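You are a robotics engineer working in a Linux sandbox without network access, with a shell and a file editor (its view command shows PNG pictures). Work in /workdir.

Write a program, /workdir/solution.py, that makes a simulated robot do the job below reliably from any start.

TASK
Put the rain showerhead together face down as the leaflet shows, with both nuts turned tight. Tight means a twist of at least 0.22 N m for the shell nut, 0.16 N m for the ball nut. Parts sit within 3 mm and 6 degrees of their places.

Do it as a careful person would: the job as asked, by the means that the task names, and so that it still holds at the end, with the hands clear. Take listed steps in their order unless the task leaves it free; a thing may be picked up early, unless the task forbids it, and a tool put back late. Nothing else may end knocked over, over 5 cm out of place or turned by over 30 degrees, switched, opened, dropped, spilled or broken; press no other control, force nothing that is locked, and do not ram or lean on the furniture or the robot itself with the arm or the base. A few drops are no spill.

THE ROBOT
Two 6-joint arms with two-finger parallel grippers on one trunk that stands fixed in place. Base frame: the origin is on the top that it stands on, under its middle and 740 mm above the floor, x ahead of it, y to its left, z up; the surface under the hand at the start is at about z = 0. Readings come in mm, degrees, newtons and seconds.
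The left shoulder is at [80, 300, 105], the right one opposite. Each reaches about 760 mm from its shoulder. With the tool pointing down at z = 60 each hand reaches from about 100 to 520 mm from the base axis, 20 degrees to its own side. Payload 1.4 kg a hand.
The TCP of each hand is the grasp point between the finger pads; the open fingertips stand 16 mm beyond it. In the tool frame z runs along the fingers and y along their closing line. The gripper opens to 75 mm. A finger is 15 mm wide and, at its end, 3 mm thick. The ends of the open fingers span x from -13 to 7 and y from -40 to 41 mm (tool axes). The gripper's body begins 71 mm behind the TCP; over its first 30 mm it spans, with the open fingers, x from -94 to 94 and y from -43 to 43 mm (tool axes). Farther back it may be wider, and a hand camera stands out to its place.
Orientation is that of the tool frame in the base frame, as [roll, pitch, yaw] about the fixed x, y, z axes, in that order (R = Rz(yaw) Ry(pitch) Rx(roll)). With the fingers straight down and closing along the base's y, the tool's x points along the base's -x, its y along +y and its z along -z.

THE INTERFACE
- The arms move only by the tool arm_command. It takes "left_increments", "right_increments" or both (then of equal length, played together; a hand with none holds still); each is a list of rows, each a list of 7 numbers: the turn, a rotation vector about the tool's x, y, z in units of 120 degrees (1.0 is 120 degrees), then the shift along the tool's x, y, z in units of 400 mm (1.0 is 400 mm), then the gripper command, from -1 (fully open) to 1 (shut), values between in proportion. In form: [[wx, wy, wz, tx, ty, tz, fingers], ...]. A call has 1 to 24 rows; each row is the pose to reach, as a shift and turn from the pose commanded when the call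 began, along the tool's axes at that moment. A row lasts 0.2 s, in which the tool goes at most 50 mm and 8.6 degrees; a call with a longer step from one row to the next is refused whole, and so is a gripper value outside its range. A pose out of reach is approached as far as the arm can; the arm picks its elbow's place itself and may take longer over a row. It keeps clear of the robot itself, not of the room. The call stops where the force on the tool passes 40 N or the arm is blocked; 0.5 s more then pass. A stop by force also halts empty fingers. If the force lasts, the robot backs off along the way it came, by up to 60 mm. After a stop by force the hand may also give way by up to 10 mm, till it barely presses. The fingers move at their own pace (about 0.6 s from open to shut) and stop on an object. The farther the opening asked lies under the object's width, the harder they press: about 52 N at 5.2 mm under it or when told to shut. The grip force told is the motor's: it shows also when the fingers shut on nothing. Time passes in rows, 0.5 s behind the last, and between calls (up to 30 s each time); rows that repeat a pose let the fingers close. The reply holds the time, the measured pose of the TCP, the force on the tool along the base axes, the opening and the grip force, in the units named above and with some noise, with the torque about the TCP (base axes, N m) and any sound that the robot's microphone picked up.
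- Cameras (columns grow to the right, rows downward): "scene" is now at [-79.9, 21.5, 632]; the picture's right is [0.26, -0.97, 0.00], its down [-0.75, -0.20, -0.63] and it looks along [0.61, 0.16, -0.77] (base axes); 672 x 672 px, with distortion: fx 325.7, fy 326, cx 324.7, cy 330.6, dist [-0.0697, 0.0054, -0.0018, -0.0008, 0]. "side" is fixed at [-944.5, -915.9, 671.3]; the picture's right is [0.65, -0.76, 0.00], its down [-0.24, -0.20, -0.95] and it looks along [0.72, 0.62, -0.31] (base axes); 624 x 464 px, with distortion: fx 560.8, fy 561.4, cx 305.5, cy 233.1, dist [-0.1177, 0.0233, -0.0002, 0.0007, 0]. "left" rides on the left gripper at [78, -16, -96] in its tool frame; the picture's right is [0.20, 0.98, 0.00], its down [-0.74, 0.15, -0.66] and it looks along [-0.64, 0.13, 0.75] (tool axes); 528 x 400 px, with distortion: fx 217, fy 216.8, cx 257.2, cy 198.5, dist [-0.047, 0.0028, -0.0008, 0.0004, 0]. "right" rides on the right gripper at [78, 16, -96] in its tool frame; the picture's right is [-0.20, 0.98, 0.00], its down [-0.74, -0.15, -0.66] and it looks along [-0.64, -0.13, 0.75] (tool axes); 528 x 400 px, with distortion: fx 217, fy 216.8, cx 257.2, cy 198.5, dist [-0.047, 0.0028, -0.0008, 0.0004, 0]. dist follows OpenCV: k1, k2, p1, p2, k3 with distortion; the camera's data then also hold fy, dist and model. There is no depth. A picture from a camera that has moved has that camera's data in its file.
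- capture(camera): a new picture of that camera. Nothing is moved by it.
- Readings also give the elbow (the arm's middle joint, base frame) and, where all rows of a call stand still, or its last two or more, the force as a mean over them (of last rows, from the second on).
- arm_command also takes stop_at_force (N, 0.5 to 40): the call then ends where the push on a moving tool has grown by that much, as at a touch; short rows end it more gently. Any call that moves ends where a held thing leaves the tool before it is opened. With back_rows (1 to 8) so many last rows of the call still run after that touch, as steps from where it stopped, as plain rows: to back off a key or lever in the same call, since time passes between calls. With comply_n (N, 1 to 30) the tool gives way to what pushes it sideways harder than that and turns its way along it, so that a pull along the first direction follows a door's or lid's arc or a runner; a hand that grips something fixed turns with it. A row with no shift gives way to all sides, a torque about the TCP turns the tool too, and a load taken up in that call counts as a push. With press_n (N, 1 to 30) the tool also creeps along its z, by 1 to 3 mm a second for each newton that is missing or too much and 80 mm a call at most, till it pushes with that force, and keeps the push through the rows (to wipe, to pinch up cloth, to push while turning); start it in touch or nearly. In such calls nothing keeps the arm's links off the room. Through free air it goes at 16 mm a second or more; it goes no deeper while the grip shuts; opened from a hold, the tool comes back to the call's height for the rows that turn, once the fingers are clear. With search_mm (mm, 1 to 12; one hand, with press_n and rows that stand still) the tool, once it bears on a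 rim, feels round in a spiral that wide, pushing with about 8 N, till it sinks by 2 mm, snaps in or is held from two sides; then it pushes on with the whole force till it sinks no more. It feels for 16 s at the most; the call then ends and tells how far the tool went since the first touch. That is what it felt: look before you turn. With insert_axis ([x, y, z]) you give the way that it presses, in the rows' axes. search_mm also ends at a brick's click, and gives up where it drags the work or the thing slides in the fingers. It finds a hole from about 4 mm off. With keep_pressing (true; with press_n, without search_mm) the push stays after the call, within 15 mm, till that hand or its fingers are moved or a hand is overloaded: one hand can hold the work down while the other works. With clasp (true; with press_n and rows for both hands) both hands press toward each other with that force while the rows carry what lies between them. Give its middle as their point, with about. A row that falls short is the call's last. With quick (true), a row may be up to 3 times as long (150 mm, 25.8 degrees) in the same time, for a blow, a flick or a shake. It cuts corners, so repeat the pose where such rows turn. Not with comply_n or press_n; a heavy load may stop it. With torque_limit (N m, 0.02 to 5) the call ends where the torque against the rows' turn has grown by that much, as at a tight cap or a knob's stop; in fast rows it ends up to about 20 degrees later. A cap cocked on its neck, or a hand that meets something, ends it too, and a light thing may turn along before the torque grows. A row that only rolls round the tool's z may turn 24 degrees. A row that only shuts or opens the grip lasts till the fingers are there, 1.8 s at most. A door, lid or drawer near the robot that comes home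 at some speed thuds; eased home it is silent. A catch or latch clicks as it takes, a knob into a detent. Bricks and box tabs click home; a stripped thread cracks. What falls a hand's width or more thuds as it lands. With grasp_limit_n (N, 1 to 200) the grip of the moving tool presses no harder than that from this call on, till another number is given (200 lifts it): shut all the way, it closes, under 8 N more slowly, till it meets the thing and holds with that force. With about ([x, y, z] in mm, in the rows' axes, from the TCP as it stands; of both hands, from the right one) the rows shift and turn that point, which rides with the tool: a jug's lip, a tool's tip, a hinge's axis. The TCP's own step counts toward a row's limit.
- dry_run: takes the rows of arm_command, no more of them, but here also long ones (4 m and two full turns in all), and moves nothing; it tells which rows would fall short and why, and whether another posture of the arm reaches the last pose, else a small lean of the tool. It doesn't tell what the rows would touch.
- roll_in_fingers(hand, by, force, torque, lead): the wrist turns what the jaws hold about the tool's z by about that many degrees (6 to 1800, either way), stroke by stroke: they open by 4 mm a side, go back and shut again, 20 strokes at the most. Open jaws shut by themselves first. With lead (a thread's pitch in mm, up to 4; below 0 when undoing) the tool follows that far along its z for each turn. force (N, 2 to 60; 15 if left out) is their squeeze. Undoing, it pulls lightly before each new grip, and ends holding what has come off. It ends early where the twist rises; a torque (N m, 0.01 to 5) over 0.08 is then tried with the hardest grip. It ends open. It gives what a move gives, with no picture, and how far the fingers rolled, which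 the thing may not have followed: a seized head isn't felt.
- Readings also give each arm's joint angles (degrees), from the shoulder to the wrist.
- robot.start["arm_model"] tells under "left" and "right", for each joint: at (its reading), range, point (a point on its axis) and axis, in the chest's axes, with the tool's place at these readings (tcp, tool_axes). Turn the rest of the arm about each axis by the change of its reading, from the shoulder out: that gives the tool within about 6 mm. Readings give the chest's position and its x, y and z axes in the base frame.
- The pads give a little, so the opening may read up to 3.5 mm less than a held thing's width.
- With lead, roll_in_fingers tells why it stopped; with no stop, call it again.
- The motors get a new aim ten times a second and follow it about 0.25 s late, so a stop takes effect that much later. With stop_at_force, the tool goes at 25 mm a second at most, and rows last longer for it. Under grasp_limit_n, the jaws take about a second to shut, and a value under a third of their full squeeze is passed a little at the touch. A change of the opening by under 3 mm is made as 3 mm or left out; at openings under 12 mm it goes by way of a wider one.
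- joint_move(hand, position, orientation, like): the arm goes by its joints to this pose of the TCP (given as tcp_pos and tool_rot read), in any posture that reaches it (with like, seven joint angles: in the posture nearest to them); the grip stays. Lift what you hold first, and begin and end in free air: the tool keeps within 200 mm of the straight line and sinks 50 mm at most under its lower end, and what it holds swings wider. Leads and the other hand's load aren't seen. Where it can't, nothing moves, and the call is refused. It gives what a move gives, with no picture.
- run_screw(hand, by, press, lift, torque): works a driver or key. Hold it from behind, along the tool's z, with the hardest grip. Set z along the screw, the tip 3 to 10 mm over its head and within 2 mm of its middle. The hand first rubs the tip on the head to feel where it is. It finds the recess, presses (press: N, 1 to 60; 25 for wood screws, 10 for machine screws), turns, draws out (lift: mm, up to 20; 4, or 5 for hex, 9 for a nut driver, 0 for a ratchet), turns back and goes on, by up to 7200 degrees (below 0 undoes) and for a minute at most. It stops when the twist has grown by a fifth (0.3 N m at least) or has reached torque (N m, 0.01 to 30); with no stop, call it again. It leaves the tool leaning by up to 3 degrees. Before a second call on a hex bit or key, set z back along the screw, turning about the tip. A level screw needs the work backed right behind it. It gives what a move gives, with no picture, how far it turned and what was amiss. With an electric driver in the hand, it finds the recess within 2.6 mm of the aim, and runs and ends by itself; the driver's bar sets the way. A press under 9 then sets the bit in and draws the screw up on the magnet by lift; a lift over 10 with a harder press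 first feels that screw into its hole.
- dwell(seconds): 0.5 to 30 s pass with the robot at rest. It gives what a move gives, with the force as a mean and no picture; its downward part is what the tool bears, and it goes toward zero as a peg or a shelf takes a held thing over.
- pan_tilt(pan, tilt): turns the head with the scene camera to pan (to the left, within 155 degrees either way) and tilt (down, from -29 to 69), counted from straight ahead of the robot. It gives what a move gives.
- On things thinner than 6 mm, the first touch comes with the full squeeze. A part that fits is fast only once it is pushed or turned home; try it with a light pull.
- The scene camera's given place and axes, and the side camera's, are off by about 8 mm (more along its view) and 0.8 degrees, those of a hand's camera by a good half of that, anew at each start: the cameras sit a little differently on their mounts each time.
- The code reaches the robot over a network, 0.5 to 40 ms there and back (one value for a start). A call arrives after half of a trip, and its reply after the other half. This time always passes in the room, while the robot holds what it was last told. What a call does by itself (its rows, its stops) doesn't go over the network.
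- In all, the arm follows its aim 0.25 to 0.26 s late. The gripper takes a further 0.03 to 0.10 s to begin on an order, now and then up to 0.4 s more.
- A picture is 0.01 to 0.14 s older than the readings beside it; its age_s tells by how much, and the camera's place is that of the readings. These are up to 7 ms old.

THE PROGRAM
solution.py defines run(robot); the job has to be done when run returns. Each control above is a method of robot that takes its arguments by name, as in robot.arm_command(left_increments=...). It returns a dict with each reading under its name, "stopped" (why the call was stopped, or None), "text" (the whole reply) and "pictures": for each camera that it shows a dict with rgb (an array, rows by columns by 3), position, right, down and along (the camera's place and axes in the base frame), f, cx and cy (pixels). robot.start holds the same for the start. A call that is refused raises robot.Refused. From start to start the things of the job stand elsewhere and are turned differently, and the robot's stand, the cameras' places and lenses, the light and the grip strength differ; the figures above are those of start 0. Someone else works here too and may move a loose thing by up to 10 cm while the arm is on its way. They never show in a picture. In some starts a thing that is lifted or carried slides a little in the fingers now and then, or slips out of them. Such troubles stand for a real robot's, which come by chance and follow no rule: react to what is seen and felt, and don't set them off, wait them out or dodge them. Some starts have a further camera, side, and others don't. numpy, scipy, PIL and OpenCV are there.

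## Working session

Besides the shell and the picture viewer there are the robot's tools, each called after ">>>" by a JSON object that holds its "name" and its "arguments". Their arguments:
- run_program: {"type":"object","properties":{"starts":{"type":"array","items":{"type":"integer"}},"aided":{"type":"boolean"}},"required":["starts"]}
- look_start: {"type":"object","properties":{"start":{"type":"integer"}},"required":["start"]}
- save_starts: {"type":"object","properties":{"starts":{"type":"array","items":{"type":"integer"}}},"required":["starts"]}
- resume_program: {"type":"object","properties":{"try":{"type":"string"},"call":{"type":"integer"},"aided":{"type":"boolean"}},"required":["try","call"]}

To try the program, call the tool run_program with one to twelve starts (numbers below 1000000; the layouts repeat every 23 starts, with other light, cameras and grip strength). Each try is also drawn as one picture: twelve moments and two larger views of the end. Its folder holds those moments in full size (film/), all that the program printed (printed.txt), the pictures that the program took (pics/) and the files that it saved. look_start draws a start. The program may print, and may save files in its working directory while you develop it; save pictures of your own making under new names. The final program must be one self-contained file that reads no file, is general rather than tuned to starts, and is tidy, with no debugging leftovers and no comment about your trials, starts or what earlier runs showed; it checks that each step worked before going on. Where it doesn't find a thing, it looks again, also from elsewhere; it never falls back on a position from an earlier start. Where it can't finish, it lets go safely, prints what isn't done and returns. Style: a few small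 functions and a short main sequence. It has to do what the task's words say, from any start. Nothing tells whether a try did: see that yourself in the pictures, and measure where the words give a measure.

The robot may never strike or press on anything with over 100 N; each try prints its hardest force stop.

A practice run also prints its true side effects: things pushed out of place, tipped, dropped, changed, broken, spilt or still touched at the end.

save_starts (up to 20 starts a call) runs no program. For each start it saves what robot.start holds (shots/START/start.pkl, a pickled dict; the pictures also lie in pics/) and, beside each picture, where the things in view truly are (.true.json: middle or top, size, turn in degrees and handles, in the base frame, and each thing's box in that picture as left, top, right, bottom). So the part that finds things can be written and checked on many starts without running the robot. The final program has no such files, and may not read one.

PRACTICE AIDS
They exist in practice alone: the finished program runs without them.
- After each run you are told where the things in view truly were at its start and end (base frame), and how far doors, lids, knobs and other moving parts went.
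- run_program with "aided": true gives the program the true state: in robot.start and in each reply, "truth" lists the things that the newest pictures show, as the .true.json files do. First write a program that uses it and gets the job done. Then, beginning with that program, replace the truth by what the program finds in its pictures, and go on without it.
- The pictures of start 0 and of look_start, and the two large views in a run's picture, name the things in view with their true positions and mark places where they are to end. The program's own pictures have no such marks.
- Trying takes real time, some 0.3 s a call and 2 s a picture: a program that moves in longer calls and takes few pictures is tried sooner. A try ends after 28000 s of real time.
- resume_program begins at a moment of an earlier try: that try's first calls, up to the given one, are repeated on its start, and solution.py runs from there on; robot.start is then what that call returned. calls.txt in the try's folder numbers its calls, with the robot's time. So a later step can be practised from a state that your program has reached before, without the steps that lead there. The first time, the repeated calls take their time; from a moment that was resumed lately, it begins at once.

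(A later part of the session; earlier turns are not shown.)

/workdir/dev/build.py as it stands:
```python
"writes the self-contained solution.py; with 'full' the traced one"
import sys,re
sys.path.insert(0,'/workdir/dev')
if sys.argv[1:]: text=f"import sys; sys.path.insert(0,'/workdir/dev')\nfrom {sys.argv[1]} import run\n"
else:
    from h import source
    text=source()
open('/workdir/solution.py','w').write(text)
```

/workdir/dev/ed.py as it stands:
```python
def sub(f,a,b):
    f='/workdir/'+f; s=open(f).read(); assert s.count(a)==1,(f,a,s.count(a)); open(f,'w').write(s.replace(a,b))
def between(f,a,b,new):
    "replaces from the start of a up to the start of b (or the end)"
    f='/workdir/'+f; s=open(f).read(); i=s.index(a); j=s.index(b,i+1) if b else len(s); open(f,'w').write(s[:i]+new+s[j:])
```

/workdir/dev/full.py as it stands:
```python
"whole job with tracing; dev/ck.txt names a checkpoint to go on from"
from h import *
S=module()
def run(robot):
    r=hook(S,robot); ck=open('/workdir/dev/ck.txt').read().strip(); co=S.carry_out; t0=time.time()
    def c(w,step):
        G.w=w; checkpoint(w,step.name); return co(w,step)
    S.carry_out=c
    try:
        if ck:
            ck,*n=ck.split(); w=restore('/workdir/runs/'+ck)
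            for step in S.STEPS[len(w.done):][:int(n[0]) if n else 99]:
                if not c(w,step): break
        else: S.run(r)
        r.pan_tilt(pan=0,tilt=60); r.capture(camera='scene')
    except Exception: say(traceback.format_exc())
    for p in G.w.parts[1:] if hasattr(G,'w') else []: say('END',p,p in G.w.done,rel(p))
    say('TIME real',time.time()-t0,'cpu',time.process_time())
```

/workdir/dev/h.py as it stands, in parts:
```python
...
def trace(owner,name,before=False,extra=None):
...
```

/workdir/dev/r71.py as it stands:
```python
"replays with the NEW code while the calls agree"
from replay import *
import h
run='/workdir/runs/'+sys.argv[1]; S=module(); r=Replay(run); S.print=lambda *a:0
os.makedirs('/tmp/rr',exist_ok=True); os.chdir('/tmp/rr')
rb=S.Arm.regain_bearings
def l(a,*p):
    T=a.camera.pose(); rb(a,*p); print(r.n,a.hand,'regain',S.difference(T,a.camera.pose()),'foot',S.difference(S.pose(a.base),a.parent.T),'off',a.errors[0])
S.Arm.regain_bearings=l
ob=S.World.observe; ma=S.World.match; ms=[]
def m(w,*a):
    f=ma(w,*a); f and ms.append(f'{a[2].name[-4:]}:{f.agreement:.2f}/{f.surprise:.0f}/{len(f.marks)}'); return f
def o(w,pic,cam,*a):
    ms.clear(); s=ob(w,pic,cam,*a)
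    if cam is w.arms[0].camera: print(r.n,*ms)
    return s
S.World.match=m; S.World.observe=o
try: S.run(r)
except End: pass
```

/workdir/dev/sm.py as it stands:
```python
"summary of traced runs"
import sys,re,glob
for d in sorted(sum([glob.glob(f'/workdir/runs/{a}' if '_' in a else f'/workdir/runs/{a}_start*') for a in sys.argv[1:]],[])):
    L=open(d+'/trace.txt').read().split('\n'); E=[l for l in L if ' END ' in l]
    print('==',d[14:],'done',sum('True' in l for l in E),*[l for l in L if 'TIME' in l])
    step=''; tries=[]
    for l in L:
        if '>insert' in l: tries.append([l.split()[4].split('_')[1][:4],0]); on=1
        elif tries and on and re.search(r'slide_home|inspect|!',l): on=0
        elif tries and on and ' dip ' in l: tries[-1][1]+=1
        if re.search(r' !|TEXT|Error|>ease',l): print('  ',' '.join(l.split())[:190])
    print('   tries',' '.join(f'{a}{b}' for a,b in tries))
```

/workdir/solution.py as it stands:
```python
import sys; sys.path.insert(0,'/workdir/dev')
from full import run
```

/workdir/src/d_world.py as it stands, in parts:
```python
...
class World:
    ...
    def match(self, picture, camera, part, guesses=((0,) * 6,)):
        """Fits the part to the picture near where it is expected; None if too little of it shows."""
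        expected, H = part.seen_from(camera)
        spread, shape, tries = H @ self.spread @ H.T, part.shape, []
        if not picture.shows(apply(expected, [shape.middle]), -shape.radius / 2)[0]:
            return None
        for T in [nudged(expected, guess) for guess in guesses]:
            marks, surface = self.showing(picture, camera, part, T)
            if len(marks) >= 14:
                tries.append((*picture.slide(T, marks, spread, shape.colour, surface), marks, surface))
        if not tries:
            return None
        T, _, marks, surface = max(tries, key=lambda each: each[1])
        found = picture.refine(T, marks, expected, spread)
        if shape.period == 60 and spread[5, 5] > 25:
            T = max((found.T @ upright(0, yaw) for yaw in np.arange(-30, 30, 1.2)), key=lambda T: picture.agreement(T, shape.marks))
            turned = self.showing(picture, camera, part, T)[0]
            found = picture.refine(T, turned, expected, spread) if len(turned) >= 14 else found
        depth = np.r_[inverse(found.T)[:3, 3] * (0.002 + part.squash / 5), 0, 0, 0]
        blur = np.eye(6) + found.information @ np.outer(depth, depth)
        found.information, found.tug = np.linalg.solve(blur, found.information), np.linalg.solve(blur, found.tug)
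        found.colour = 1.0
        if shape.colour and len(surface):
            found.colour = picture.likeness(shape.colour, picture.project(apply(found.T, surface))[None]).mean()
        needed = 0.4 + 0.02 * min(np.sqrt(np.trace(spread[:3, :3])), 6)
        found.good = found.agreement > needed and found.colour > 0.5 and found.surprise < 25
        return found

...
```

```bash
cd /workdir/dev && python - <<'E'
from ed import *
sub('src/d_world.py','''        needed = 0.4 + 0.02 * min(np.sqrt(np.trace(spread[:3, :3])), 6)
        found.good = found.agreement > needed and found.colour > 0.5 and found.surprise < 25
''','''        window = np.sqrt(np.trace(spread[:3, :3]))
        proven = found.agreement > 0.4 + 0.02 * min(window, 6) and len(found.marks) > min(1.8 * window, 40)
        found.good = proven and found.colour > 0.5 and found.surprise < 25
''')
E
python r71.py 052_start71 | sed 's/  */ /g' | head -30; for s in 26 42 64 65 66 67 68 69 70 72; do echo == $s; python r71.py 052_start$s 2>&1| sed 's/  */ /g' | awk '$1<45 && NF>1 || /diverged/' | cut -c1-170 | head -6 & (( s % 2 )) && wait; done; wait
```

```text
3
4
21 nut:0.83/1/25 disc:0.92/1/370 nut:0.87/2/120 hell:0.80/3/172
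23 disc:0.93/3/276 hell:0.88/1/175 nut:0.92/0/49 late:0.67/1/381
25 iner:0.68/3/87 hell:0.84/2/192 disc:0.91/2/370 oint:0.75/1/67
27 nut:0.83/4/119 hell:0.82/1/135
diverged 30 joint_move dry_run
== 26
== 42
== 64
== 65
21 iner:0.74/1/82 seat:0.94/0/97 pad:0.79/0/85 pad:0.89/0/14 pad:0.88/4/89 ring:0.88/1/144 late:0.69/0/85 oint:0.54/1/29
23 seat:0.96/0/97 seal:0.91/0/52 iter:0.93/0/50 pad:0.84/0/70 pad:0.85/1/90 pad:0.89/1/20 ring:0.94/0/128 late:0.50/1/337 oint:0.71/3/94
25 seal:0.91/1/130 seat:0.88/1/22 iter:0.91/0/50 pad:0.87/1/82 pad:0.91/0/81 pad:0.90/2/82 late:0.85/1/365 ring:0.87/0/145 oint:0.59/3/94
27 iner:0.82/1/82 pad:0.91/2/56 pad:0.87/0/89 ring:0.84/0/49 late:0.79/0/410 oint:0.62/1/64 nut:0.85/2/120
21 iner:0.91/1/83 seat:0.90/0/97 pad:0.84/0/85 pad:0.90/0/14 pad:0.85/3/89 ring:0.78/1/144 late:0.66/1/100 oint:0.59/4/34
23 seat:0.97/1/97 seal:0.87/0/31 iter:0.86/0/50 pad:0.81/0/70 pad:0.85/0/90 ring:0.81/0/131 disc:0.90/0/230 late:0.44/1/343 oint:0.70/1/94
25 seal:0.85/1/130 seat:0.86/1/30 iter:0.87/0/50 pad:0.84/1/83 pad:0.87/0/81 pad:0.84/1/82 ring:0.77/0/145 late:0.82/1/368 oint:0.61/4/94
27 iner:0.84/2/82 pad:0.88/1/52 pad:0.88/1/89 disc:0.90/1/370 late:0.80/0/409 oint:0.66/17/22 nut:0.84/1/120
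21 seal:0.89/2/131 pad:0.85/1/90 pad:0.73/2/89 pad:0.96/0/23 late:0.86/0/459
23 pad:0.90/1/81 pad:0.82/0/88 pad:0.87/0/89 pad:0.81/0/29 pad:0.86/1/86 late:0.87/0/360 ring:0.91/0/144
25 seal:0.87/1/36 pad:0.79/2/73 pad:0.85/1/89 pad:0.84/0/82 pad:0.83/0/88 pad:0.67/0/90 late:0.77/1/173
27 seal:0.90/0/132 iter:0.89/1/17 nut:0.93/2/86 pad:0.88/1/49 late:0.83/0/163 oint:0.70/1/92 ring:0.84/0/145
21 nut:0.93/1/135 seat:0.92/1/95 pad:0.89/9/81 pad:0.87/13/81 pad:0.80/3/71 late:0.79/1/439 ring:0.83/4/144
23 seat:0.95/1/47 pad:0.98/5/19 pad:0.84/6/81 pad:0.70/2/81 late:0.77/1/442 ring:0.73/3/145 disc:0.89/1/367
25 seal:0.84/3/127 pad:0.87/1/82 pad:0.87/0/84 late:0.87/1/447 ring:0.84/0/143
27 nut:0.91/1/133 pad:0.86/1/81 late:0.82/2/260 disc:0.92/0/335 nut:0.88/0/45
== 66
== 67
21 pad:0.84/1/90 pad:0.90/2/84 pad:0.93/0/81 pad:0.94/1/92 pad:0.82/0/91 ring:0.76/1/145 late:0.81/1/267
23 seat:0.97/2/97 pad:0.93/11/80 pad:0.87/12/86 pad:0.94/3/43 pad:0.89/4/82 ring:0.85/1/146 late:0.61/0/393
25 nut:0.93/0/134 seal:0.93/2/129 seat:0.76/11/94 pad:0.83/0/89 pad:0.97/0/48 pad:0.95/1/90 late:0.86/2/449
27 pad:0.80/1/85 late:0.89/1/449
21 seal:0.95/0/130 iter:0.91/1/50 nut:0.92/3/134 pad:0.82/3/90 pad:0.92/0/81 pad:0.82/0/75 nut:0.68/14/100 ring:0.80/1/68
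23 seal:0.92/2/132 iter:0.89/1/50 pad:0.88/3/78 pad:0.93/0/90 pad:0.94/0/56 pad:0.80/0/84 nut:0.83/1/119
25 iter:0.96/2/50 seal:0.94/0/56 pad:0.88/1/58 pad:0.93/0/56 pad:0.90/0/86 pad:0.86/0/90 ring:0.87/0/144
27 nut:0.93/2/72 iner:0.65/0/89 pad:0.90/1/85 late:0.86/1/394
== 68
== 69
21 nut:0.93/4/135 pad:0.90/1/81 pad:0.87/0/81 pad:0.89/0/76 disc:0.97/1/366 oint:0.59/2/26 late:0.88/0/66 ring:0.82/1/107
23 nut:0.92/1/134 iner:0.63/0/89 pad:0.85/1/88 pad:0.88/1/67 ring:0.78/1/119 disc:0.94/0/335 late:0.76/0/284 nut:0.94/1/85 oint:0.76/0/94 hell:0.91/0/107
25 nut:0.91/0/134 iner:0.76/0/87 pad:0.89/1/81 pad:0.86/0/81 disc:0.96/1/326 oint:0.77/1/94 late:0.56/0/407 ring:0.90/0/130
27 nut:0.92/1/134 iner:0.81/1/88 disc:0.96/1/214 nut:0.90/0/119 hell:0.84/1/183 oint:0.80/0/94
diverged 408 arm_command dry_run
21 nut:0.57/5/25 seal:0.94/2/77 pad:0.90/3/81 late:0.88/1/422 ring:0.89/0/145
23 seal:0.91/3/43 pad:0.91/0/81 pad:0.92/0/70 pad:0.91/0/39 pad:0.89/2/40 late:0.86/0/433 disc:0.91/1/320 ring:0.93/0/69
25 seal:0.91/2/130 iter:0.94/1/27 pad:0.92/0/81 pad:0.85/1/81 pad:0.75/0/89 late:0.89/1/403 ring:0.90/0/84
27 nut:0.90/4/46 disc:0.94/4/297 oint:0.66/1/94 nut:0.85/0/30
== 70
== 72
21 seat:0.92/1/95 pad:0.96/2/77 pad:0.89/1/81 pad:0.87/1/66 ring:0.90/12/144
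23 seat:0.96/1/45 pad:0.98/0/22 pad:0.88/0/81 pad:0.79/1/81 late:0.82/1/443 ring:0.79/2/145
25 seal:0.91/0/127 pad:0.90/0/82 pad:0.93/2/84 late:0.86/0/445 oint:0.41/5/94 ring:0.88/0/144
27 nut:0.92/1/115 pad:1.00/1/14 pad:0.91/2/81 late:0.79/1/275 disc:0.92/0/341 oint:0.43/7/94 nut:0.94/1/58
21 pad:0.85/0/89 pad:0.88/1/89 disc:0.97/1/355 late:0.85/2/116 oint:0.68/0/94 ring:0.88/0/144 hell:0.88/1/194
23 iner:0.89/0/88 nut:0.90/4/110 pad:0.71/3/43 pad:0.97/1/35 late:0.90/1/211 disc:0.94/1/213 oint:0.50/0/94 ring:0.90/0/83
25 seal:0.77/1/109 pad:0.78/0/90 pad:0.87/0/61 pad:0.95/1/27 late:0.72/0/426 oint:0.61/1/94 ring:0.88/0/134
27 iner:0.81/0/81 nut:0.92/1/98 disc:0.96/1/321 nut:0.91/1/120 oint:0.76/3/94 hell:0.94/1/186
```

```bash
cd /workdir/dev; for f in $(grep -l "held thing left\|not in the hand" ../runs/04[1-8]*/trace.txt ../runs/052*/trace.txt); do echo "== $f"; grep -A40 "TEXT.*held thing left\|!.*not in the hand" $f | grep "TEXT.*held thing left\|not in the hand\|FOUND\|find_in_place" | sed 's/  */ /g' | cut -c1-150 | head -5; done
```

```text
== ../runs/041_start0/trace.txt
 314 411 TEXT stopped in row 4 (right hand): the held thing left the tool; the commanded pose is now the measured one
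 356 464 find_in_place nozzle_pad nozzle_pad = None [0] (0.27,-0.17,1.04) TRUE r 50.0 z [3.0, 23.0] y-179 t0 plate [225.0, -3.0] y-59
== ../runs/044_start13/trace.txt
 314 406 TEXT stopped in row 1 (left hand): the held thing left the tool; the commanded pose is now the measured one
 331 425 !find_in_place Trouble('the spreader disc is not at its place')
 342 446 FOUND spreader disc: est [206.8 499.8 7. ] tilt 0.0 true [206 501 7] y125 t0
 519 679 TEXT stopped in row 4 (left hand): the held thing left the tool; the commanded pose is now the measured one
 528 685 FOUND shell nut: est [242.2 349.3 5.1] tilt 0.0 true [242 351 5] y42 t0
== ../runs/045_start8/trace.txt
 405 512 TEXT stopped in row 4 (right hand): the held thing left the tool; the commanded pose is now the measured one
 414 521 FOUND stem seal: est [484.5 -30.5 3.8] tilt 0.0 true [483 -27 4] y135 t0
== ../runs/046_start22/trace.txt
 149 205 TEXT stopped in row 10 (right hand): the held thing left the tool; the commanded pose is now the measured one
 171 235 FOUND jet ring: est [ 426.9 -281.6 4.2] tilt 0.0 true [ 427 -282 4] y48 t0
 214 282 TEXT stopped in row 8 (right hand): the held thing left the tool; the commanded pose is now the measured one
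== ../runs/046_start3/trace.txt
 744 1003 TEXT stopped in row 4 (left hand): the held thing left the tool; the commanded pose is now the measured one
 761 1021 !find_in_place Trouble('the ball joint is not at its place')
== ../runs/047_start26/trace.txt
 138 194 TEXT stopped in row 10 (right hand): the held thing left the tool; the commanded pose is now the measured one
 155 218 FOUND jet ring: est [382.5 -92.7 4.2] tilt 0.0 true [383 -93 4] y103 t0
 690 952 TEXT stopped in row 15 (right hand): the held thing left the tool; the commanded pose is now the measured one
 707 971 !find_in_place Trouble('the flow limiter is not at its place')
== ../runs/047_start45/trace.txt
 529 635 TEXT stopped in row 8 (left hand): the held thing left the tool; the commanded pose is now the measured one
 545 652 !find_in_place Trouble('the back shell is not at its place')
 558 668 FOUND back shell: est [434.3 413.8 17.1] tilt 0.0 true [437 408 17] y5 t0
== ../runs/048_start42/trace.txt
 572 589 TEXT stopped in row 5 (left hand): the held thing left the tool; the commanded pose is now the measured one
 591 605 !find_in_place Trouble('the spreader disc is not at its place')
== ../runs/048_start51/trace.txt
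 579 668 TEXT stopped in row 4 (left hand): the held thing left the tool; the commanded pose is now the measured one
 589 674 FOUND shell nut: est [222.6 230.4 5.1] tilt 0.0 true [219 233 5] y-76 t0
== ../runs/052_start26/trace.txt
 821 966 TEXT stopped in row 11 (right hand): the held thing left the tool; the commanded pose is now the measured one
 833 974 FOUND flow limiter: est [ 264.3 -103.2 5.6] tilt 0.0 true [ 262 -106 6] y65 t180
== ../runs/052_start66/trace.txt
 498 473 TEXT stopped in row 11 (left hand): the held thing left the tool; the commanded pose is now the measured one
 521 518 FOUND spreader disc: est [379.8 432.4 7. ] tilt 0.0 true [381 431 7] y166 t0
```

```bash
cd /workdir && cat > dev/mix.py <<'E'
"practice: start numbers from 1000 to 1999 practise drops, the others the whole job"
import os,re
n=int(re.findall(r'\d+',os.getcwd())[-1])
if 1000<=n<2000: from drops import run
else: from full import run
E
python dev/build.py mix; (python dev/fake.py 14 & python dev/fake.py 21 0.01; wait) 2>&1 | tail -4 | cut -c1-200
```

```text
nozzle pad: the nozzle pad is not in the hand
fell spreader disc 18 52 [348. 112. 101.]
spreader disc: the spreader disc is not in the hand
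21 done 16 1024  830 TIME real 40.06 cpu 40.12
```

>>> {"name": "run_program", "arguments": {"starts": [73,74,75,76,77,78,79,1000,1001,1002,1003], "aided": true}}

```text
start 73: the program ran to its end; ended at 1298 s after 1070 calls; force stops 0; side effects: none; picture: runs/053_start73/film.png
truly, at the start (base frame, mm): face plate middle [378.0, 56.0, 38.0], turned -92.0 degrees; nozzle pad middle [266.0, 92.0, 10.0], turned -1.0 degrees; nozzle pad middle [372.0, -393.0, 10.0], turned -66.0 degrees; nozzle pad middle [425.0, -88.0, 10.0], turned -120.0 degrees; nozzle pad middle [179.0, -238.0, 10.0], turned -173.0 degrees; nozzle pad middle [362.0, -273.0, 10.0], turned 62.0 degrees; nozzle pad middle [480.0, -326.0, 10.0], turned -55.0 degrees; jet ring middle [535.0, -23.0, 4.0], turned -158.0 degrees; spreader disc middle [155.0, 131.0, 7.0], turned -96.0 degrees; stem seal middle [246.0, -29.0, 4.0], turned -4.0 degrees; back shell middle [456.0, 376.0, 17.0], turned -90.0 degrees; flow limiter middle [232.0, -166.0, 6.0], turned 14.0 degrees; ball seat middle [563.0, -318.0, 5.0], turned -154.0 degrees; ball joint middle [292.0, 533.0, 20.0], turned -106.0 degrees; inlet strainer middle [344.0, 531.0, 8.0], turned 51.0 degrees; shell nut middle [510.0, 228.0, 5.0], turned -4.0 degrees
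truly, at the end (base frame, mm): face plate middle [231.0, 18.0, 38.0], turned 72.0 degrees; nozzle pad middle [279.0, 27.0, 13.0], turned 12.0 degrees; nozzle pad middle [246.0, 65.0, 13.0], turned 72.0 degrees; nozzle pad middle [198.0, 55.0, 13.0], turned 132.0 degrees; nozzle pad middle [263.0, -19.0, 13.0], turned -48.0 degrees; nozzle pad middle [216.0, -29.0, 13.0], turned -108.0 degrees; jet ring middle [230.0, 17.0, 7.0], turned 53.0 degrees; spreader disc middle [231.0, 17.0, 19.0], turned 72.0 degrees; back shell middle [230.0, 18.0, 31.0], turned 25.0 degrees; flow limiter middle [231.0, 18.0, 74.0], turned -66.0 degrees; ball seat middle [231.0, 18.0, 81.0], turned 163.0 degrees; ball joint middle [232.0, 17.0, 101.0], turned 52.0 degrees; inlet strainer middle [231.0, 18.0, 121.0], turned -44.0 degrees; shell nut middle [231.0, 18.0, 54.0], turned 118.0 degrees; ball nut middle [231.0, 18.0, 83.0], turned -50.0 degrees
jet ring: the nozzle pad is not where it was
nozzle pad: the right arm stopped: out of reach

start 74: the program ran to its end; ended at 1272 s after 1034 calls; force stops 0; side effects: none; picture: runs/053_start74/film.png
truly, at the start (base frame, mm): face plate middle [339.0, 66.0, 38.0], turned 174.0 degrees; nozzle pad middle [489.0, 117.0, 10.0], turned -169.0 degrees; nozzle pad middle [308.0, -93.0, 10.0], turned 104.0 degrees; nozzle pad middle [516.0, -262.0, 10.0], turned 154.0 degrees; nozzle pad middle [489.0, 312.0, 10.0], turned 132.0 degrees; nozzle pad middle [448.0, -151.0, 10.0], turned -139.0 degrees; nozzle pad middle [328.0, -189.0, 10.0], turned 113.0 degrees; jet ring middle [144.0, 25.0, 4.0], turned -153.0 degrees; spreader disc middle [326.0, 288.0, 7.0], turned 5.0 degrees; stem seal middle [461.0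, -52.0, 4.0], turned 166.0 degrees; back shell middle [262.0, 530.0, 17.0], turned -84.0 degrees; flow limiter middle [210.0, -152.0, 6.0], turned -37.0 degrees; ball seat middle [117.0, -128.0, 5.0], turned -9.0 degrees; ball joint middle [454.0, 199.0, 20.0], turned 158.0 degrees; inlet strainer middle [249.0, 657.0, 8.0], turned 82.0 degrees; shell nut middle [209.0, 228.0, 5.0], turned -73.0 degrees
truly, at the end (base frame, mm): face plate middle [226.0, 9.0, 38.0], turned -42.0 degrees; nozzle pad middle [217.0, -40.0, 13.0], turned -101.0 degrees; nozzle pad middle [274.0, 25.0, 13.0], turned 18.0 degrees; nozzle pad middle [190.0, 41.0, 13.0], turned 137.0 degrees; nozzle pad middle [237.0, 58.0, 13.0], turned 77.0 degrees; jet ring middle [227.0, 9.0, 7.0], turned 23.0 degrees; spreader disc middle [226.0, 8.0, 19.0], turned 138.0 degrees; stem seal middle [227.0, 9.0, 30.0], turned -4.0 degrees; back shell middle [226.0, 9.0, 31.0], turned -27.0 degrees; flow limiter middle [227.0, 8.0, 74.0], turned -127.0 degrees; ball seat middle [226.0, 8.0, 81.0], turned -102.0 degrees; ball joint middle [226.0, 9.0, 101.0], turned -1.0 degrees; inlet strainer middle [225.0, 9.0, 121.0], turned -37.0 degrees; shell nut middle [226.0, 9.0, 54.0], turned 18.0 degrees; ball nut middle [226.0, 9.0, 83.0], turned -108.0 degrees; leaflet middle [655.0, 247.0, 133.0], turned -81.0 degrees
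spreader disc: the left arm stopped: stopped in row 6 (left hand): the held thing left the tool; the commanded pose is now the measured one

start 75: the program ran to its end; ended at 1226 s after 996 calls; force stops 0; side effects: none; picture: runs/053_start75/film.png
truly, at the start (base frame, mm): face plate middle [488.0, 188.0, 38.0], turned -99.0 degrees; nozzle pad middle [327.0, 4.0, 10.0], turned -144.0 degrees; nozzle pad middle [216.0, -334.0, 10.0], turned 85.0 degrees; nozzle pad middle [402.0, -297.0, 10.0], turned 170.0 degrees; nozzle pad middle [446.0, -128.0, 10.0], turned 64.0 degrees; nozzle pad middle [317.0, 157.0, 10.0], turned -137.0 degrees; nozzle pad middle [551.0, 44.0, 10.0], turned 4.0 degrees; jet ring middle [199.0, 54.0, 4.0], turned 114.0 degrees; spreader disc middle [304.0, 400.0, 7.0], turned 87.0 degrees; stem seal middle [228.0, -230.0, 4.0], turned -77.0 degrees; back shell middle [589.0, 484.0, 17.0], turned 158.0 degrees; flow limiter middle [287.0, -83.0, 6.0], turned -168.0 degrees; ball seat middle [275.0, -158.0, 5.0], turned -74.0 degrees; ball joint middle [323.0, 250.0, 20.0], turned -70.0 degrees; inlet strainer middle [151.0, 593.0, 8.0], turned -164.0 degrees; shell nut middle [197.0, 220.0, 5.0], turned 1.0 degrees
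truly, at the end (base frame, mm): face plate middle [229.0, 20.0, 38.0], turned 41.0 degrees; nozzle pad middle [275.0, 5.0, 13.0], turned -19.0 degrees; nozzle pad middle [193.0, -13.0, 13.0], turned -138.0 degrees; nozzle pad middle [220.0, 69.0, 13.0], turned 101.0 degrees; nozzle pad middle [182.0, 36.0, 13.0], turned 161.0 degrees; spreader disc middle [229.0, 19.0, 19.0], turned -138.0 degrees; stem seal middle [229.0, 21.0, 30.0], turned -176.0 degrees; back shell middle [229.0, 20.0, 31.0], turned -94.0 degrees; flow limiter middle [229.0, 20.0, 74.0], turned 116.0 degrees; ball seat middle [229.0, 20.0, 81.0], turned -146.0 degrees; ball joint middle [229.0, 20.0, 101.0], turned 116.0 degrees; inlet strainer middle [228.0, 21.0, 121.0], turned 54.0 degrees; shell nut middle [229.0, 20.0, 54.0], turned 112.0 degrees; ball nut middle [229.0, 20.0, 83.0], turned 99.0 degrees

start 76: the program ran to its end; ended at 1353 s after 1147 calls; force stops 0; side effects: none; picture: runs/053_start76/film.png
truly, at the start (base frame, mm): face plate middle [306.0, 202.0, 38.0], turned 13.0 degrees; nozzle pad middle [267.0, -21.0, 10.0], turned 60.0 degrees; nozzle pad middle [333.0, -146.0, 10.0], turned -110.0 degrees; nozzle pad middle [93.0, -87.0, 10.0], turned -161.0 degrees; nozzle pad middle [452.0, -18.0, 10.0], turned -140.0 degrees; nozzle pad middle [200.0, 39.0, 10.0], turned -39.0 degrees; nozzle pad middle [254.0, -113.0, 10.0], turned -53.0 degrees; jet ring middle [399.0, 60.0, 4.0], turned -100.0 degrees; spreader disc middle [348.0, 483.0, 7.0], turned 145.0 degrees; stem seal middle [581.0, 211.0, 4.0], turned -73.0 degrees; back shell middle [707.0, 427.0, 17.0], turned -143.0 degrees; flow limiter middle [159.0, -49.0, 6.0], turned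 -67.0 degrees; ball seat middle [106.0, -199.0, 5.0], turned 144.0 degrees; ball joint middle [464.0, 188.0, 20.0], turned -51.0 degrees; inlet strainer middle [526.0, 413.0, 8.0], turned -148.0 degrees; shell nut middle [490.0, 281.0, 5.0], turned 83.0 degrees
truly, at the end (base frame, mm): face plate middle [238.0, 16.0, 38.0], turned 164.0 degrees; nozzle pad middle [251.0, -32.0, 13.0], turned -76.0 degrees; nozzle pad middle [226.0, 64.0, 13.0], turned 104.0 degrees; nozzle pad middle [274.0, 51.0, 13.0], turned 45.0 degrees; nozzle pad middle [286.0, 2.0, 13.0], turned -16.0 degrees; nozzle pad middle [203.0, -19.0, 13.0], turned -136.0 degrees; nozzle pad middle [191.0, 29.0, 13.0], turned 164.0 degrees; jet ring middle [238.0, 16.0, 7.0], turned 66.0 degrees; spreader disc middle [238.0, 15.0, 19.0], turned -136.0 degrees; stem seal middle [239.0, 15.0, 30.0], turned 77.0 degrees; back shell middle [237.0, 16.0, 31.0], turned -16.0 degrees; flow limiter middle [238.0, 16.0, 74.0], turned 177.0 degrees; ball seat middle [238.0, 16.0, 81.0], turned 166.0 degrees; ball joint middle [238.0, 16.0, 101.0], turned 173.0 degrees; inlet strainer middle [238.0, 16.0, 121.0], turned 137.0 degrees; shell nut middle [238.0, 16.0, 54.0], turned -164.0 degrees

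start 77: the program ran to its end; ended at 1270 s after 1068 calls; force stops 0; side effects: none; picture: runs/053_start77/film.png
truly, at the start (base frame, mm): face plate middle [370.0, 185.0, 38.0], turned -96.0 degrees; nozzle pad middle [248.0, -21.0, 10.0], turned 93.0 degrees; nozzle pad middle [241.0, 261.0, 10.0], turned -156.0 degrees; nozzle pad middle [426.0, -158.0, 10.0], turned -75.0 degrees; nozzle pad middle [155.0, 145.0, 10.0], turned 177.0 degrees; nozzle pad middle [361.0, -59.0, 10.0], turned -141.0 degrees; nozzle pad middle [360.0, 35.0, 10.0], turned 147.0 degrees; jet ring middle [502.0, 316.0, 4.0], turned 112.0 degrees; spreader disc middle [189.0, 438.0, 7.0], turned -177.0 degrees; stem seal middle [483.0, -26.0, 4.0], turned 132.0 degrees; back shell middle [420.0, 508.0, 17.0], turned -12.0 degrees; flow limiter middle [457.0, 71.0, 6.0], turned -36.0 degrees; ball seat middle [170.0, 56.0, 5.0], turned 117.0 degrees; ball joint middle [343.0, 379.0, 20.0], turned 114.0 degrees; inlet strainer middle [306.0, 340.0, 8.0], turned 82.0 degrees; shell nut middle [503.0, 167.0, 5.0], turned 110.0 degrees
truly, at the end (base frame, mm): face plate middle [227.0, 6.0, 38.0], turned 59.0 degrees; nozzle pad middle [202.0, -36.0, 13.0], turned -121.0 degrees; nozzle pad middle [178.0, 6.0, 13.0], turned 179.0 degrees; nozzle pad middle [203.0, 50.0, 13.0], turned 119.0 degrees; nozzle pad middle [277.0, 5.0, 13.0], turned -2.0 degrees; nozzle pad middle [252.0, 49.0, 13.0], turned 60.0 degrees; nozzle pad middle [252.0, -38.0, 13.0], turned -62.0 degrees; jet ring middle [227.0, 6.0, 7.0], turned -112.0 degrees; spreader disc middle [227.0, 6.0, 19.0], turned -121.0 degrees; stem seal middle [227.0, 6.0, 30.0], turned 73.0 degrees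; back shell middle [227.0, 5.0, 31.0], turned 90.0 degrees; flow limiter middle [227.0, 5.0, 74.0], turned -170.0 degrees; ball seat middle [227.0, 5.0, 81.0], turned 13.0 degrees; ball joint middle [227.0, 6.0, 101.0], turned -51.0 degrees; inlet strainer middle [227.0, 6.0, 121.0], turned 8.0 degrees; shell nut middle [227.0, 6.0, 54.0], turned -100.0 degrees
stem seal: the fingers did not close on the stem seal
ball joint: the ball joint does not sit right

start 78: the program ran to its end; ended at 1278 s after 1099 calls; force stops 0; side effects: none; picture: runs/053_start78/film.png
truly, at the start (base frame, mm): face plate middle [316.0, 131.0, 38.0], turned 82.0 degrees; nozzle pad middle [520.0, -157.0, 10.0], turned -108.0 degrees; nozzle pad middle [289.0, 315.0, 10.0], turned 136.0 degrees; nozzle pad middle [331.0, -51.0, 10.0], turned -105.0 degrees; nozzle pad middle [489.0, 78.0, 10.0], turned 94.0 degrees; nozzle pad middle [340.0, -165.0, 10.0], turned -17.0 degrees; nozzle pad middle [359.0, -262.0, 10.0], turned 93.0 degrees; jet ring middle [112.0, -66.0, 4.0], turned -8.0 degrees; spreader disc middle [325.0, 480.0, 7.0], turned 21.0 degrees; stem seal middle [212.0, -20.0, 4.0], turned 73.0 degrees; back shell middle [594.0, 569.0, 17.0], turned 177.0 degrees; flow limiter middle [212.0, -226.0, 6.0], turned 104.0 degrees; ball seat middle [389.0, 9.0, 5.0], turned 137.0 degrees; ball joint middle [539.0, 143.0, 20.0], turned 138.0 degrees; inlet strainer middle [432.0, 140.0, 8.0], turned 37.0 degrees; shell nut middle [447.0, 243.0, 5.0], turned -87.0 degrees
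truly, at the end (base frame, mm): face plate middle [229.0, 11.0, 38.0], turned -130.0 degrees; nozzle pad middle [213.0, 57.0, 13.0], turned 110.0 degrees; nozzle pad middle [278.0, 3.0, 13.0], turned -10.0 degrees; nozzle pad middle [198.0, -27.0, 13.0], turned -130.0 degrees; nozzle pad middle [181.0, 20.0, 13.0], turned 170.0 degrees; nozzle pad middle [247.0, -35.0, 13.0], turned -70.0 degrees; jet ring middle [229.0, 11.0, 7.0], turned 163.0 degrees; spreader disc middle [230.0, 11.0, 19.0], turned 112.0 degrees; stem seal middle [229.0, 11.0, 30.0], turned -26.0 degrees; back shell middle [230.0, 11.0, 31.0], turned -94.0 degrees; flow limiter middle [229.0, 12.0, 74.0], turned 55.0 degrees; ball seat middle [229.0, 12.0, 81.0], turned 14.0 degrees; ball joint middle [229.0, 12.0, 101.0], turned -30.0 degrees; inlet strainer middle [229.0, 11.0, 121.0], turned 2.0 degrees; shell nut middle [229.0, 11.0, 54.0], turned 39.0 degrees; ball nut middle [229.0, 11.0, 83.0], turned 128.0 degrees
jet ring: the nozzle pad is not where it was
jet ring: the left arm stopped: stopped in row 4 (left hand): the held thing left the tool; the commanded pose is now the measured one

start 79: the program ran to its end; ended at 1239 s after 1002 calls; force stops 0; side effects: none; picture: runs/053_start79/film.png
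truly, at the start (base frame, mm): face plate middle [270.0, 83.0, 38.0], turned -101.0 degrees; nozzle pad middle [469.0, -135.0, 10.0], turned -162.0 degrees; nozzle pad middle [210.0, -76.0, 10.0], turned -56.0 degrees; nozzle pad middle [376.0, -112.0, 10.0], turned 17.0 degrees; nozzle pad middle [441.0, -311.0, 10.0], turned 65.0 degrees; nozzle pad middle [585.0, -163.0, 10.0], turned -4.0 degrees; nozzle pad middle [491.0, -227.0, 10.0], turned 80.0 degrees; jet ring middle [275.0, -257.0, 4.0], turned 105.0 degrees; spreader disc middle [228.0, 372.0, 7.0], turned 129.0 degrees; stem seal middle [559.0, 181.0, 4.0], turned 60.0 degrees; back shell middle [640.0, 456.0, 17.0], turned 91.0 degrees; flow limiter middle [576.0, -306.0, 6.0], turned -93.0 degrees; ball seat middle [567.0, 59.0, 5.0], turned -47.0 degrees; ball joint middle [464.0, 18.0, 20.0], turned 110.0 degrees; inlet strainer middle [391.0, 97.0, 8.0], turned 125.0 degrees; shell nut middle [473.0, 158.0, 5.0], turned 24.0 degrees
truly, at the end (base frame, mm): face plate middle [233.0, 11.0, 38.0], turned 52.0 degrees; nozzle pad middle [265.0, 50.0, 13.0], turned 52.0 degrees; nozzle pad middle [184.0, 17.0, 13.0], turned 171.0 degrees; nozzle pad middle [203.0, -27.0, 13.0], turned -129.0 degrees; nozzle pad middle [252.0, -35.0, 13.0], turned -68.0 degrees; nozzle pad middle [215.0, 57.0, 13.0], turned 113.0 degrees; nozzle pad middle [282.0, 4.0, 13.0], turned -8.0 degrees; jet ring middle [233.0, 10.0, 7.0], turned -43.0 degrees; spreader disc middle [233.0, 11.0, 19.0], turned 172.0 degrees; stem seal middle [233.0, 10.0, 30.0], turned 178.0 degrees; back shell middle [233.0, 11.0, 31.0], turned -175.0 degrees; flow limiter middle [234.0, 11.0, 74.0], turned -137.0 degrees; ball seat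 middle [233.0, 11.0, 81.0], turned 176.0 degrees; ball joint middle [233.0, 11.0, 101.0], turned -32.0 degrees; inlet strainer middle [233.0, 11.0, 121.0], turned 88.0 degrees; shell nut middle [233.0, 11.0, 54.0], turned 131.0 degrees

start 1000: the program ran to its end; ended at 1426 s after 1416 calls; force stops 0; side effects: none; picture: runs/053_start1000/film.png
truly, at the start (base frame, mm): face plate middle [327.0, -167.0, 38.0], turned 9.0 degrees; nozzle pad middle [516.0, -254.0, 10.0], turned -161.0 degrees; nozzle pad middle [226.0, -382.0, 10.0], turned -5.0 degrees; nozzle pad middle [538.0, -583.0, 10.0], turned -90.0 degrees; nozzle pad middle [459.0, -387.0, 10.0], turned -168.0 degrees; nozzle pad middle [379.0, -310.0, 10.0], turned 89.0 degrees; nozzle pad middle [302.0, -578.0, 10.0], turned -83.0 degrees; jet ring middle [322.0, -476.0, 4.0], turned 6.0 degrees; spreader disc middle [140.0, -115.0, 7.0], turned -87.0 degrees; stem seal middle [437.0, -504.0, 4.0], turned -3.0 degrees; back shell middle [472.0, 200.0, 17.0], turned -68.0 degrees; flow limiter middle [544.0, -165.0, 6.0], turned -157.0 degrees; ball seat middle [529.0, -333.0, 5.0], turned -50.0 degrees; ball joint middle [463.0, -87.0, 20.0], turned 4.0 degrees; inlet strainer middle [191.0, 296.0, 8.0], turned 55.0 degrees; shell nut middle [361.0, 21.0, 5.0], turned 168.0 degrees
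truly, at the end (base frame, mm): face plate middle [228.0, -4.0, 38.0], turned 44.0 degrees; nozzle pad middle [516.0, -254.0, 10.0], turned -161.0 degrees; nozzle pad middle [226.0, -382.0, 10.0], turned -5.0 degrees; nozzle pad middle [538.0, -583.0, 10.0], turned -90.0 degrees; nozzle pad middle [459.0, -387.0, 10.0], turned -168.0 degrees; nozzle pad middle [379.0, -310.0, 10.0], turned 89.0 degrees; nozzle pad middle [302.0, -578.0, 10.0], turned -83.0 degrees; jet ring middle [322.0, -476.0, 4.0], turned 6.0 degrees; spreader disc middle [360.0, 104.0, 13.0], turned -46.0 degrees; stem seal middle [437.0, -504.0, 4.0], turned -3.0 degrees; back shell middle [563.0, 213.0, 17.0], turned -67.0 degrees; flow limiter middle [340.0, -62.0, 6.0], turned -29.0 degrees; ball seat middle [529.0, -333.0, 5.0], turned -50.0 degrees; ball joint middle [371.0, -172.0, 12.0], turned 11.0 degrees; inlet strainer middle [386.0, 319.0, 8.0], turned -83.0 degrees; shell nut middle [361.0, 20.0, 5.0], turned 169.0 degrees

start 1001: the program ran to its end; ended at 1642 s after 1522 calls; force stops 0; side effects: none; picture: runs/053_start1001/film.png
truly, at the start (base frame, mm): face plate middle [191.0, 31.0, 38.0], turned 91.0 degrees; nozzle pad middle [259.0, -164.0, 10.0], turned -128.0 degrees; nozzle pad middle [432.0, -319.0, 10.0], turned 112.0 degrees; nozzle pad middle [410.0, 121.0, 10.0], turned 48.0 degrees; nozzle pad middle [264.0, 221.0, 10.0], turned -16.0 degrees; nozzle pad middle [483.0, -136.0, 10.0], turned 69.0 degrees; nozzle pad middle [449.0, -12.0, 10.0], turned 151.0 degrees; jet ring middle [501.0, 297.0, 4.0], turned -59.0 degrees; spreader disc middle [344.0, 409.0, 7.0], turned 101.0 degrees; stem seal middle [520.0, 60.0,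 4.0], turned -93.0 degrees; back shell middle [549.0, 572.0, 17.0], turned 1.0 degrees; flow limiter middle [521.0, -30.0, 6.0], turned 154.0 degrees; ball seat middle [124.0, -195.0, 5.0], turned 72.0 degrees; ball joint middle [512.0, 184.0, 20.0], turned 57.0 degrees; inlet strainer middle [398.0, 665.0, 8.0], turned 43.0 degrees; shell nut middle [479.0, 406.0, 5.0], turned 109.0 degrees
truly, at the end (base frame, mm): face plate middle [229.0, 1.0, 38.0], turned 95.0 degrees; nozzle pad middle [259.0, -164.0, 10.0], turned -128.0 degrees; nozzle pad middle [432.0, -319.0, 10.0], turned 112.0 degrees; nozzle pad middle [410.0, 121.0, 10.0], turned 48.0 degrees; nozzle pad middle [264.0, 221.0, 10.0], turned -16.0 degrees; nozzle pad middle [483.0, -136.0, 10.0], turned 69.0 degrees; nozzle pad middle [449.0, -12.0, 10.0], turned 151.0 degrees; jet ring middle [501.0, 297.0, 4.0], turned -59.0 degrees; spreader disc middle [344.0, 409.0, 7.0], turned 101.0 degrees; stem seal middle [520.0, 60.0, 4.0], turned -93.0 degrees; back shell middle [549.0, 572.0, 17.0], turned 1.0 degrees; flow limiter middle [358.0, -108.0, 6.0], turned 126.0 degrees; ball seat middle [124.0, -195.0, 5.0], turned 72.0 degrees; ball joint middle [384.0, -195.0, 20.0], turned 21.0 degrees; inlet strainer middle [389.0, 243.0, 8.0], turned 41.0 degrees; shell nut middle [479.0, 406.0, 5.0], turned 109.0 degrees

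start 1002: the program ran to its end; ended at 1607 s after 1481 calls; force stops 0; side effects: none; picture: runs/053_start1002/film.png
truly, at the start (base frame, mm): face plate middle [418.0, 245.0, 38.0], turned -14.0 degrees; nozzle pad middle [269.0, 127.0, 10.0], turned 145.0 degrees; nozzle pad middle [332.0, -129.0, 10.0], turned 88.0 degrees; nozzle pad middle [211.0, -151.0, 10.0], turned -127.0 degrees; nozzle pad middle [562.0, 162.0, 10.0], turned 153.0 degrees; nozzle pad middle [393.0, -59.0, 10.0], turned -95.0 degrees; nozzle pad middle [522.0, -162.0, 10.0], turned 8.0 degrees; jet ring middle [492.0, -71.0, 4.0], turned 59.0 degrees; spreader disc middle [204.0, 500.0, 7.0], turned 125.0 degrees; stem seal middle [201.0, 232.0, 4.0], turned 120.0 degrees; back shell middle [553.0, 727.0, 17.0], turned 141.0 degrees; flow limiter middle [373.0, -234.0, 6.0], turned -136.0 degrees; ball seat middle [120.0, 149.0, 5.0], turned -25.0 degrees; ball joint middle [408.0, 361.0, 20.0], turned 119.0 degrees; inlet strainer middle [548.0, 304.0, 8.0], turned -42.0 degrees; shell nut middle [227.0, 347.0, 5.0], turned 40.0 degrees
truly, at the end (base frame, mm): face plate middle [228.0, 1.0, 38.0], turned -66.0 degrees; nozzle pad middle [269.0, 127.0, 10.0], turned 145.0 degrees; nozzle pad middle [332.0, -129.0, 10.0], turned 88.0 degrees; nozzle pad middle [211.0, -151.0, 10.0], turned -127.0 degrees; nozzle pad middle [562.0, 162.0, 10.0], turned 153.0 degrees; nozzle pad middle [393.0, -59.0, 10.0], turned -95.0 degrees; nozzle pad middle [522.0, -162.0, 10.0], turned 8.0 degrees; jet ring middle [492.0, -71.0, 4.0], turned 59.0 degrees; spreader disc middle [204.0, 500.0, 7.0], turned 125.0 degrees; stem seal middle [201.0, 232.0, 4.0],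 turned 120.0 degrees; back shell middle [553.0, 727.0, 17.0], turned 141.0 degrees; flow limiter middle [327.0, -218.0, 6.0], turned -104.0 degrees; ball seat middle [120.0, 149.0, 5.0], turned -25.0 degrees; ball joint middle [387.0, 229.0, 20.0], turned 25.0 degrees; inlet strainer middle [390.0, 354.0, 8.0], turned -9.0 degrees; shell nut middle [227.0, 347.0, 5.0], turned 40.0 degrees

start 1003: the program ran to its end; ended at 1150 s after 855 calls; force stops 0; side effects: none; picture: runs/053_start1003/film.png
truly, at the start (base frame, mm): face plate middle [436.0, 119.0, 38.0], turned -148.0 degrees; nozzle pad middle [332.0, 339.0, 10.0], turned -37.0 degrees; nozzle pad middle [363.0, 236.0, 10.0], turned 61.0 degrees; nozzle pad middle [378.0, -266.0, 10.0], turned 106.0 degrees; nozzle pad middle [325.0, -156.0, 10.0], turned 152.0 degrees; nozzle pad middle [299.0, -35.0, 10.0], turned 110.0 degrees; nozzle pad middle [155.0, -119.0, 10.0], turned 18.0 degrees; jet ring middle [196.0, -11.0, 4.0], turned -116.0 degrees; spreader disc middle [442.0, 438.0, 7.0], turned 11.0 degrees; stem seal middle [116.0, 85.0, 4.0], turned 62.0 degrees; back shell middle [822.0, 379.0, 17.0], turned 140.0 degrees; flow limiter middle [431.0, -35.0, 6.0], turned 148.0 degrees; ball seat middle [72.0, -60.0, 5.0], turned -12.0 degrees; ball joint middle [629.0, 438.0, 20.0], turned -111.0 degrees; inlet strainer middle [674.0, 508.0, 8.0], turned -144.0 degrees; shell nut middle [556.0, 222.0, 5.0], turned 67.0 degrees
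truly, at the end (base frame, mm): face plate middle [227.0, 3.0, 38.0], turned 178.0 degrees; nozzle pad middle [332.0, 339.0, 10.0], turned -37.0 degrees; nozzle pad middle [363.0, 236.0, 10.0], turned 61.0 degrees; nozzle pad middle [378.0, -266.0, 10.0], turned 106.0 degrees; nozzle pad middle [325.0, -156.0, 10.0], turned 152.0 degrees; nozzle pad middle [258.0, -260.0, 10.0], turned 52.0 degrees; nozzle pad middle [155.0, -119.0, 10.0], turned 18.0 degrees; jet ring middle [266.0, 176.0, 4.0], turned -82.0 degrees; spreader disc middle [401.0, 423.0, 7.0], turned 14.0 degrees; stem seal middle [116.0, 85.0, 4.0], turned 62.0 degrees; back shell middle [822.0, 379.0, 17.0], turned 140.0 degrees; flow limiter middle [298.0, -125.0, 6.0], turned 128.0 degrees; ball seat middle [72.0, -60.0, 5.0], turned -12.0 degrees; ball joint middle [634.0, 440.0, 12.0], turned 58.0 degrees; inlet strainer middle [396.0, 96.0, 8.0], turned -141.0 degrees; shell nut middle [556.0, 222.0, 5.0], turned 67.0 degrees
```

```bash
cd /workdir/dev; python sm.py 053_start7? | grep -v "^$" | head -40; for s in 1000 1001 1002 1003; do echo == $s; grep "RESULT\|TROUBLE\|LANDED\|Error" ../runs/053_start$s/trace.txt | sed 's/  */ /g' | cut -c1-130; done
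```

```text
== 053_start73 done 16 1070 1297 TIME real 2162.17 cpu 73.67
   47 55 !take_hold Trouble('the nozzle pad is not where it was')
   291 316 TEXT right hand out of reach, approached as far as the arm can: row 5 (row 5: the arm would meet the robot's body; short by 10.0 mm and 1.0 degrees)
   292 317 !poise Trouble('the right arm stopped: out of reach')
   tries ring2 pad1 pad1 pad1 pad1 pad1 pad1 disc1 seal2 shel1 nut1 limi1 seat1 join1 nut1 stra2
== 053_start74 done 16 1034 1270 TIME real 2154.26 cpu 93.10
   429 472 TEXT stopped in row 6 (left hand): the held thing left the tool; the commanded pose is now the measured one
   430 472 !travel Trouble('the left arm stopped: stopped in row 6 (left hand): the held thing left the tool; the commanded pose is now the measured one')
   tries ring2 pad1 pad1 pad1 pad1 pad1 pad1 disc1 seal1 shel1 nut1 limi1 seat1 join1 nut1 stra2
== 053_start75 done 16  996 1224 TIME real 1929.03 cpu 70.26
   tries ring1 pad1 pad1 pad1 pad1 pad1 pad1 disc1 seal1 shel1 nut1 limi1 seat1 join1 nut1 stra1
== 053_start76 done 16 1147 1352 TIME real 2128.87 cpu 74.57
   tries ring2 pad1 pad1 pad1 pad1 pad1 pad1 disc1 seal1 shel1 nut1 limi1 seat1 join1 nut1 stra1
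== 053_start77 done 16 1068 1269 TIME real 1999.23 cpu 75.10
   478 506 !take_hold Trouble('the fingers did not close on the stem seal')
   863 992 !fit Trouble('the ball joint does not sit right')
   tries ring1 pad1 pad1 pad1 pad1 pad1 pad1 disc1 seal1 shel1 nut1 limi1 seat1 join1 nut1 stra1
== 053_start78 done 16 1099 1277 TIME real 2047.29 cpu 77.38
   52 59 !take_hold Trouble('the nozzle pad is not where it was')
   118 134 TEXT stopped in row 4 (left hand): the held thing left the tool; the commanded pose is now the measured one
   119 135 !move Trouble('the left arm stopped: stopped in row 4 (left hand): the held thing left the tool; the commanded pose is now the measured one')
   tries ring1 pad1 pad1 pad1 pad1 pad1 pad1 disc1 seal1 shel1 nut1 limi1 seat1 join1 nut1 stra2
== 053_start79 done 16 1002 1238 TIME real 1962.83 cpu 67.86
   tries ring2 pad1 pad1 pad1 pad1 pad1 pad1 disc1 seal1 shel1 nut1 limi1 seat1 join1 nut1 stra1
== 1000
 144 167 LANDED ball joint ([522.0, -71.0, 12.0], 95)
 190 238 TROUBLE the ball joint is not where it was
 262 338 TROUBLE the ball joint is not where it was
 342 457 TROUBLE the ball joint is not where it was
 477 651 TROUBLE the ball joint is nowhere to be seen
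 538 681 LANDED inlet strainer ([208.0, 377.0, 8.0], 180)
 773 962 RESULT 1 inlet strainer: est [394.3 310.8 7.7] tilt 0.0 true [386 319 8] y-83 t0
 796 995 LANDED flow limiter ([340.0, -62.0, 6.0], 0)
 935 1194 RESULT 1 flow limiter: est [339.6 -70. 5.6] tilt 0.0 true [340 -62 6] y-29 t0
 961 1222 LANDED ball nut None
1122 1337 TROUBLE the left arm refused: it found no way there; nothing moved
1204 1345 TROUBLE the hands are not clear
1286 1353 TROUBLE the hands are not clear
1368 1361 TROUBLE the hands are not clear
1401 1396 LANDED spreader disc ([360.0, 104.0, 13.0], 5)
1411 1414 RESULT 1 spreader disc: est [362.5 92.5 7.5] tilt 0.3 true [360 104 13] y-46 t5
== 1001
 215 230 LANDED ball joint ([391.0, 34.0, 12.0], 95)
 384 407 RESULT 1 ball joint: est [ 382.9 -196.8 19.3] tilt 0.0 true [ 384 -195 20] y21 t0
 415 451 LANDED inlet strainer ([447.0, 557.0, 8.0], 180)
 604 672 RESULT 1 inlet strainer: est [390.7 240.1 7.6] tilt 0.0 true [389 243 8] y41 t0
 633 710 LANDED flow limiter ([307.0, -106.0, 6.0], 180)
 822 926 RESULT 1 flow limiter: est [ 358. -111.1 5.6] tilt 0.0 true [ 358 -108 6] y126 t0
 846 956 LANDED ball nut None
 986 1134 RESULT 1 ball nut: est [268.8 616.9 15.9] tilt 0.0
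 986 1134 TROUBLE the spreader disc is nowhere to be seen
1121 1264 TROUBLE the spreader disc is nowhere to be seen
1254 1389 TROUBLE the spreader disc is nowhere to be seen
1387 1515 TROUBLE the spreader disc is nowhere to be seen
1520 1640 TROUBLE the spreader disc is nowhere to be seen
== 1002
 208 232 LANDED ball joint ([473.0, 214.0, 12.0], 95)
 393 446 RESULT 1 ball joint: est [389.2 228.1 19.3] tilt 0.0 true [387 229 20] y25 t0
 414 478 LANDED inlet strainer ([403.0, 300.0, 8.0], 180)
 595 688 RESULT 1 inlet strainer: est [394.1 350.2 7.6] tilt 0.0 true [390 354 8] y-9 t0
 618 718 LANDED flow limiter ([327.0, -218.0, 6.0], 0)
 757 855 RESULT 1 flow limiter: est [ 326.3 -222.4 5.6] tilt 0.0 true [ 327 -218 6] y-104 t0
 784 893 LANDED ball nut None
 945 1080 RESULT 1 ball nut: est [392.3 484.8 15.9] tilt 0.0
 945 1080 TROUBLE the spreader disc is nowhere to be seen
1080 1216 TROUBLE the spreader disc is nowhere to be seen
1213 1346 TROUBLE the spreader disc is nowhere to be seen
1346 1475 TROUBLE the spreader disc is nowhere to be seen
1479 1605 TROUBLE the spreader disc is nowhere to be seen
== 1003
 143 172 LANDED ball joint ([634.0, 440.0, 12.0], 95)
 154 184 TROUBLE the ball joint is not where it was
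 166 199 TROUBLE the ball joint is not where it was
 302 381 TROUBLE the ball joint is nowhere to be seen
 330 415 TROUBLE the ball joint is not where it was
 369 469 LANDED inlet strainer ([323.0, 139.0, 8.0], 180)
 554 732 RESULT 1 inlet strainer: est [398.9 94.7 7.7] tilt 0.0 true [396 96 8] y-141 t0
 585 772 LANDED flow limiter ([298.0, -125.0, 6.0], 0)
 725 961 RESULT 1 flow limiter: est [ 298.5 -126.9 5.6] tilt 0.0 true [ 298 -125 6] y128 t0
 795 1062 LANDED ball nut None
 805 1074 RESULT 1 ball nut: est [445.9 269.2 15.9] tilt 0.0
 825 1102 LANDED spreader disc ([401.0, 423.0, 7.0], 0)
 850 1140 RESULT 1 spreader disc: est [405. 422.5 7. ] tilt 0.0 true [401 423 7] y14 t0
```

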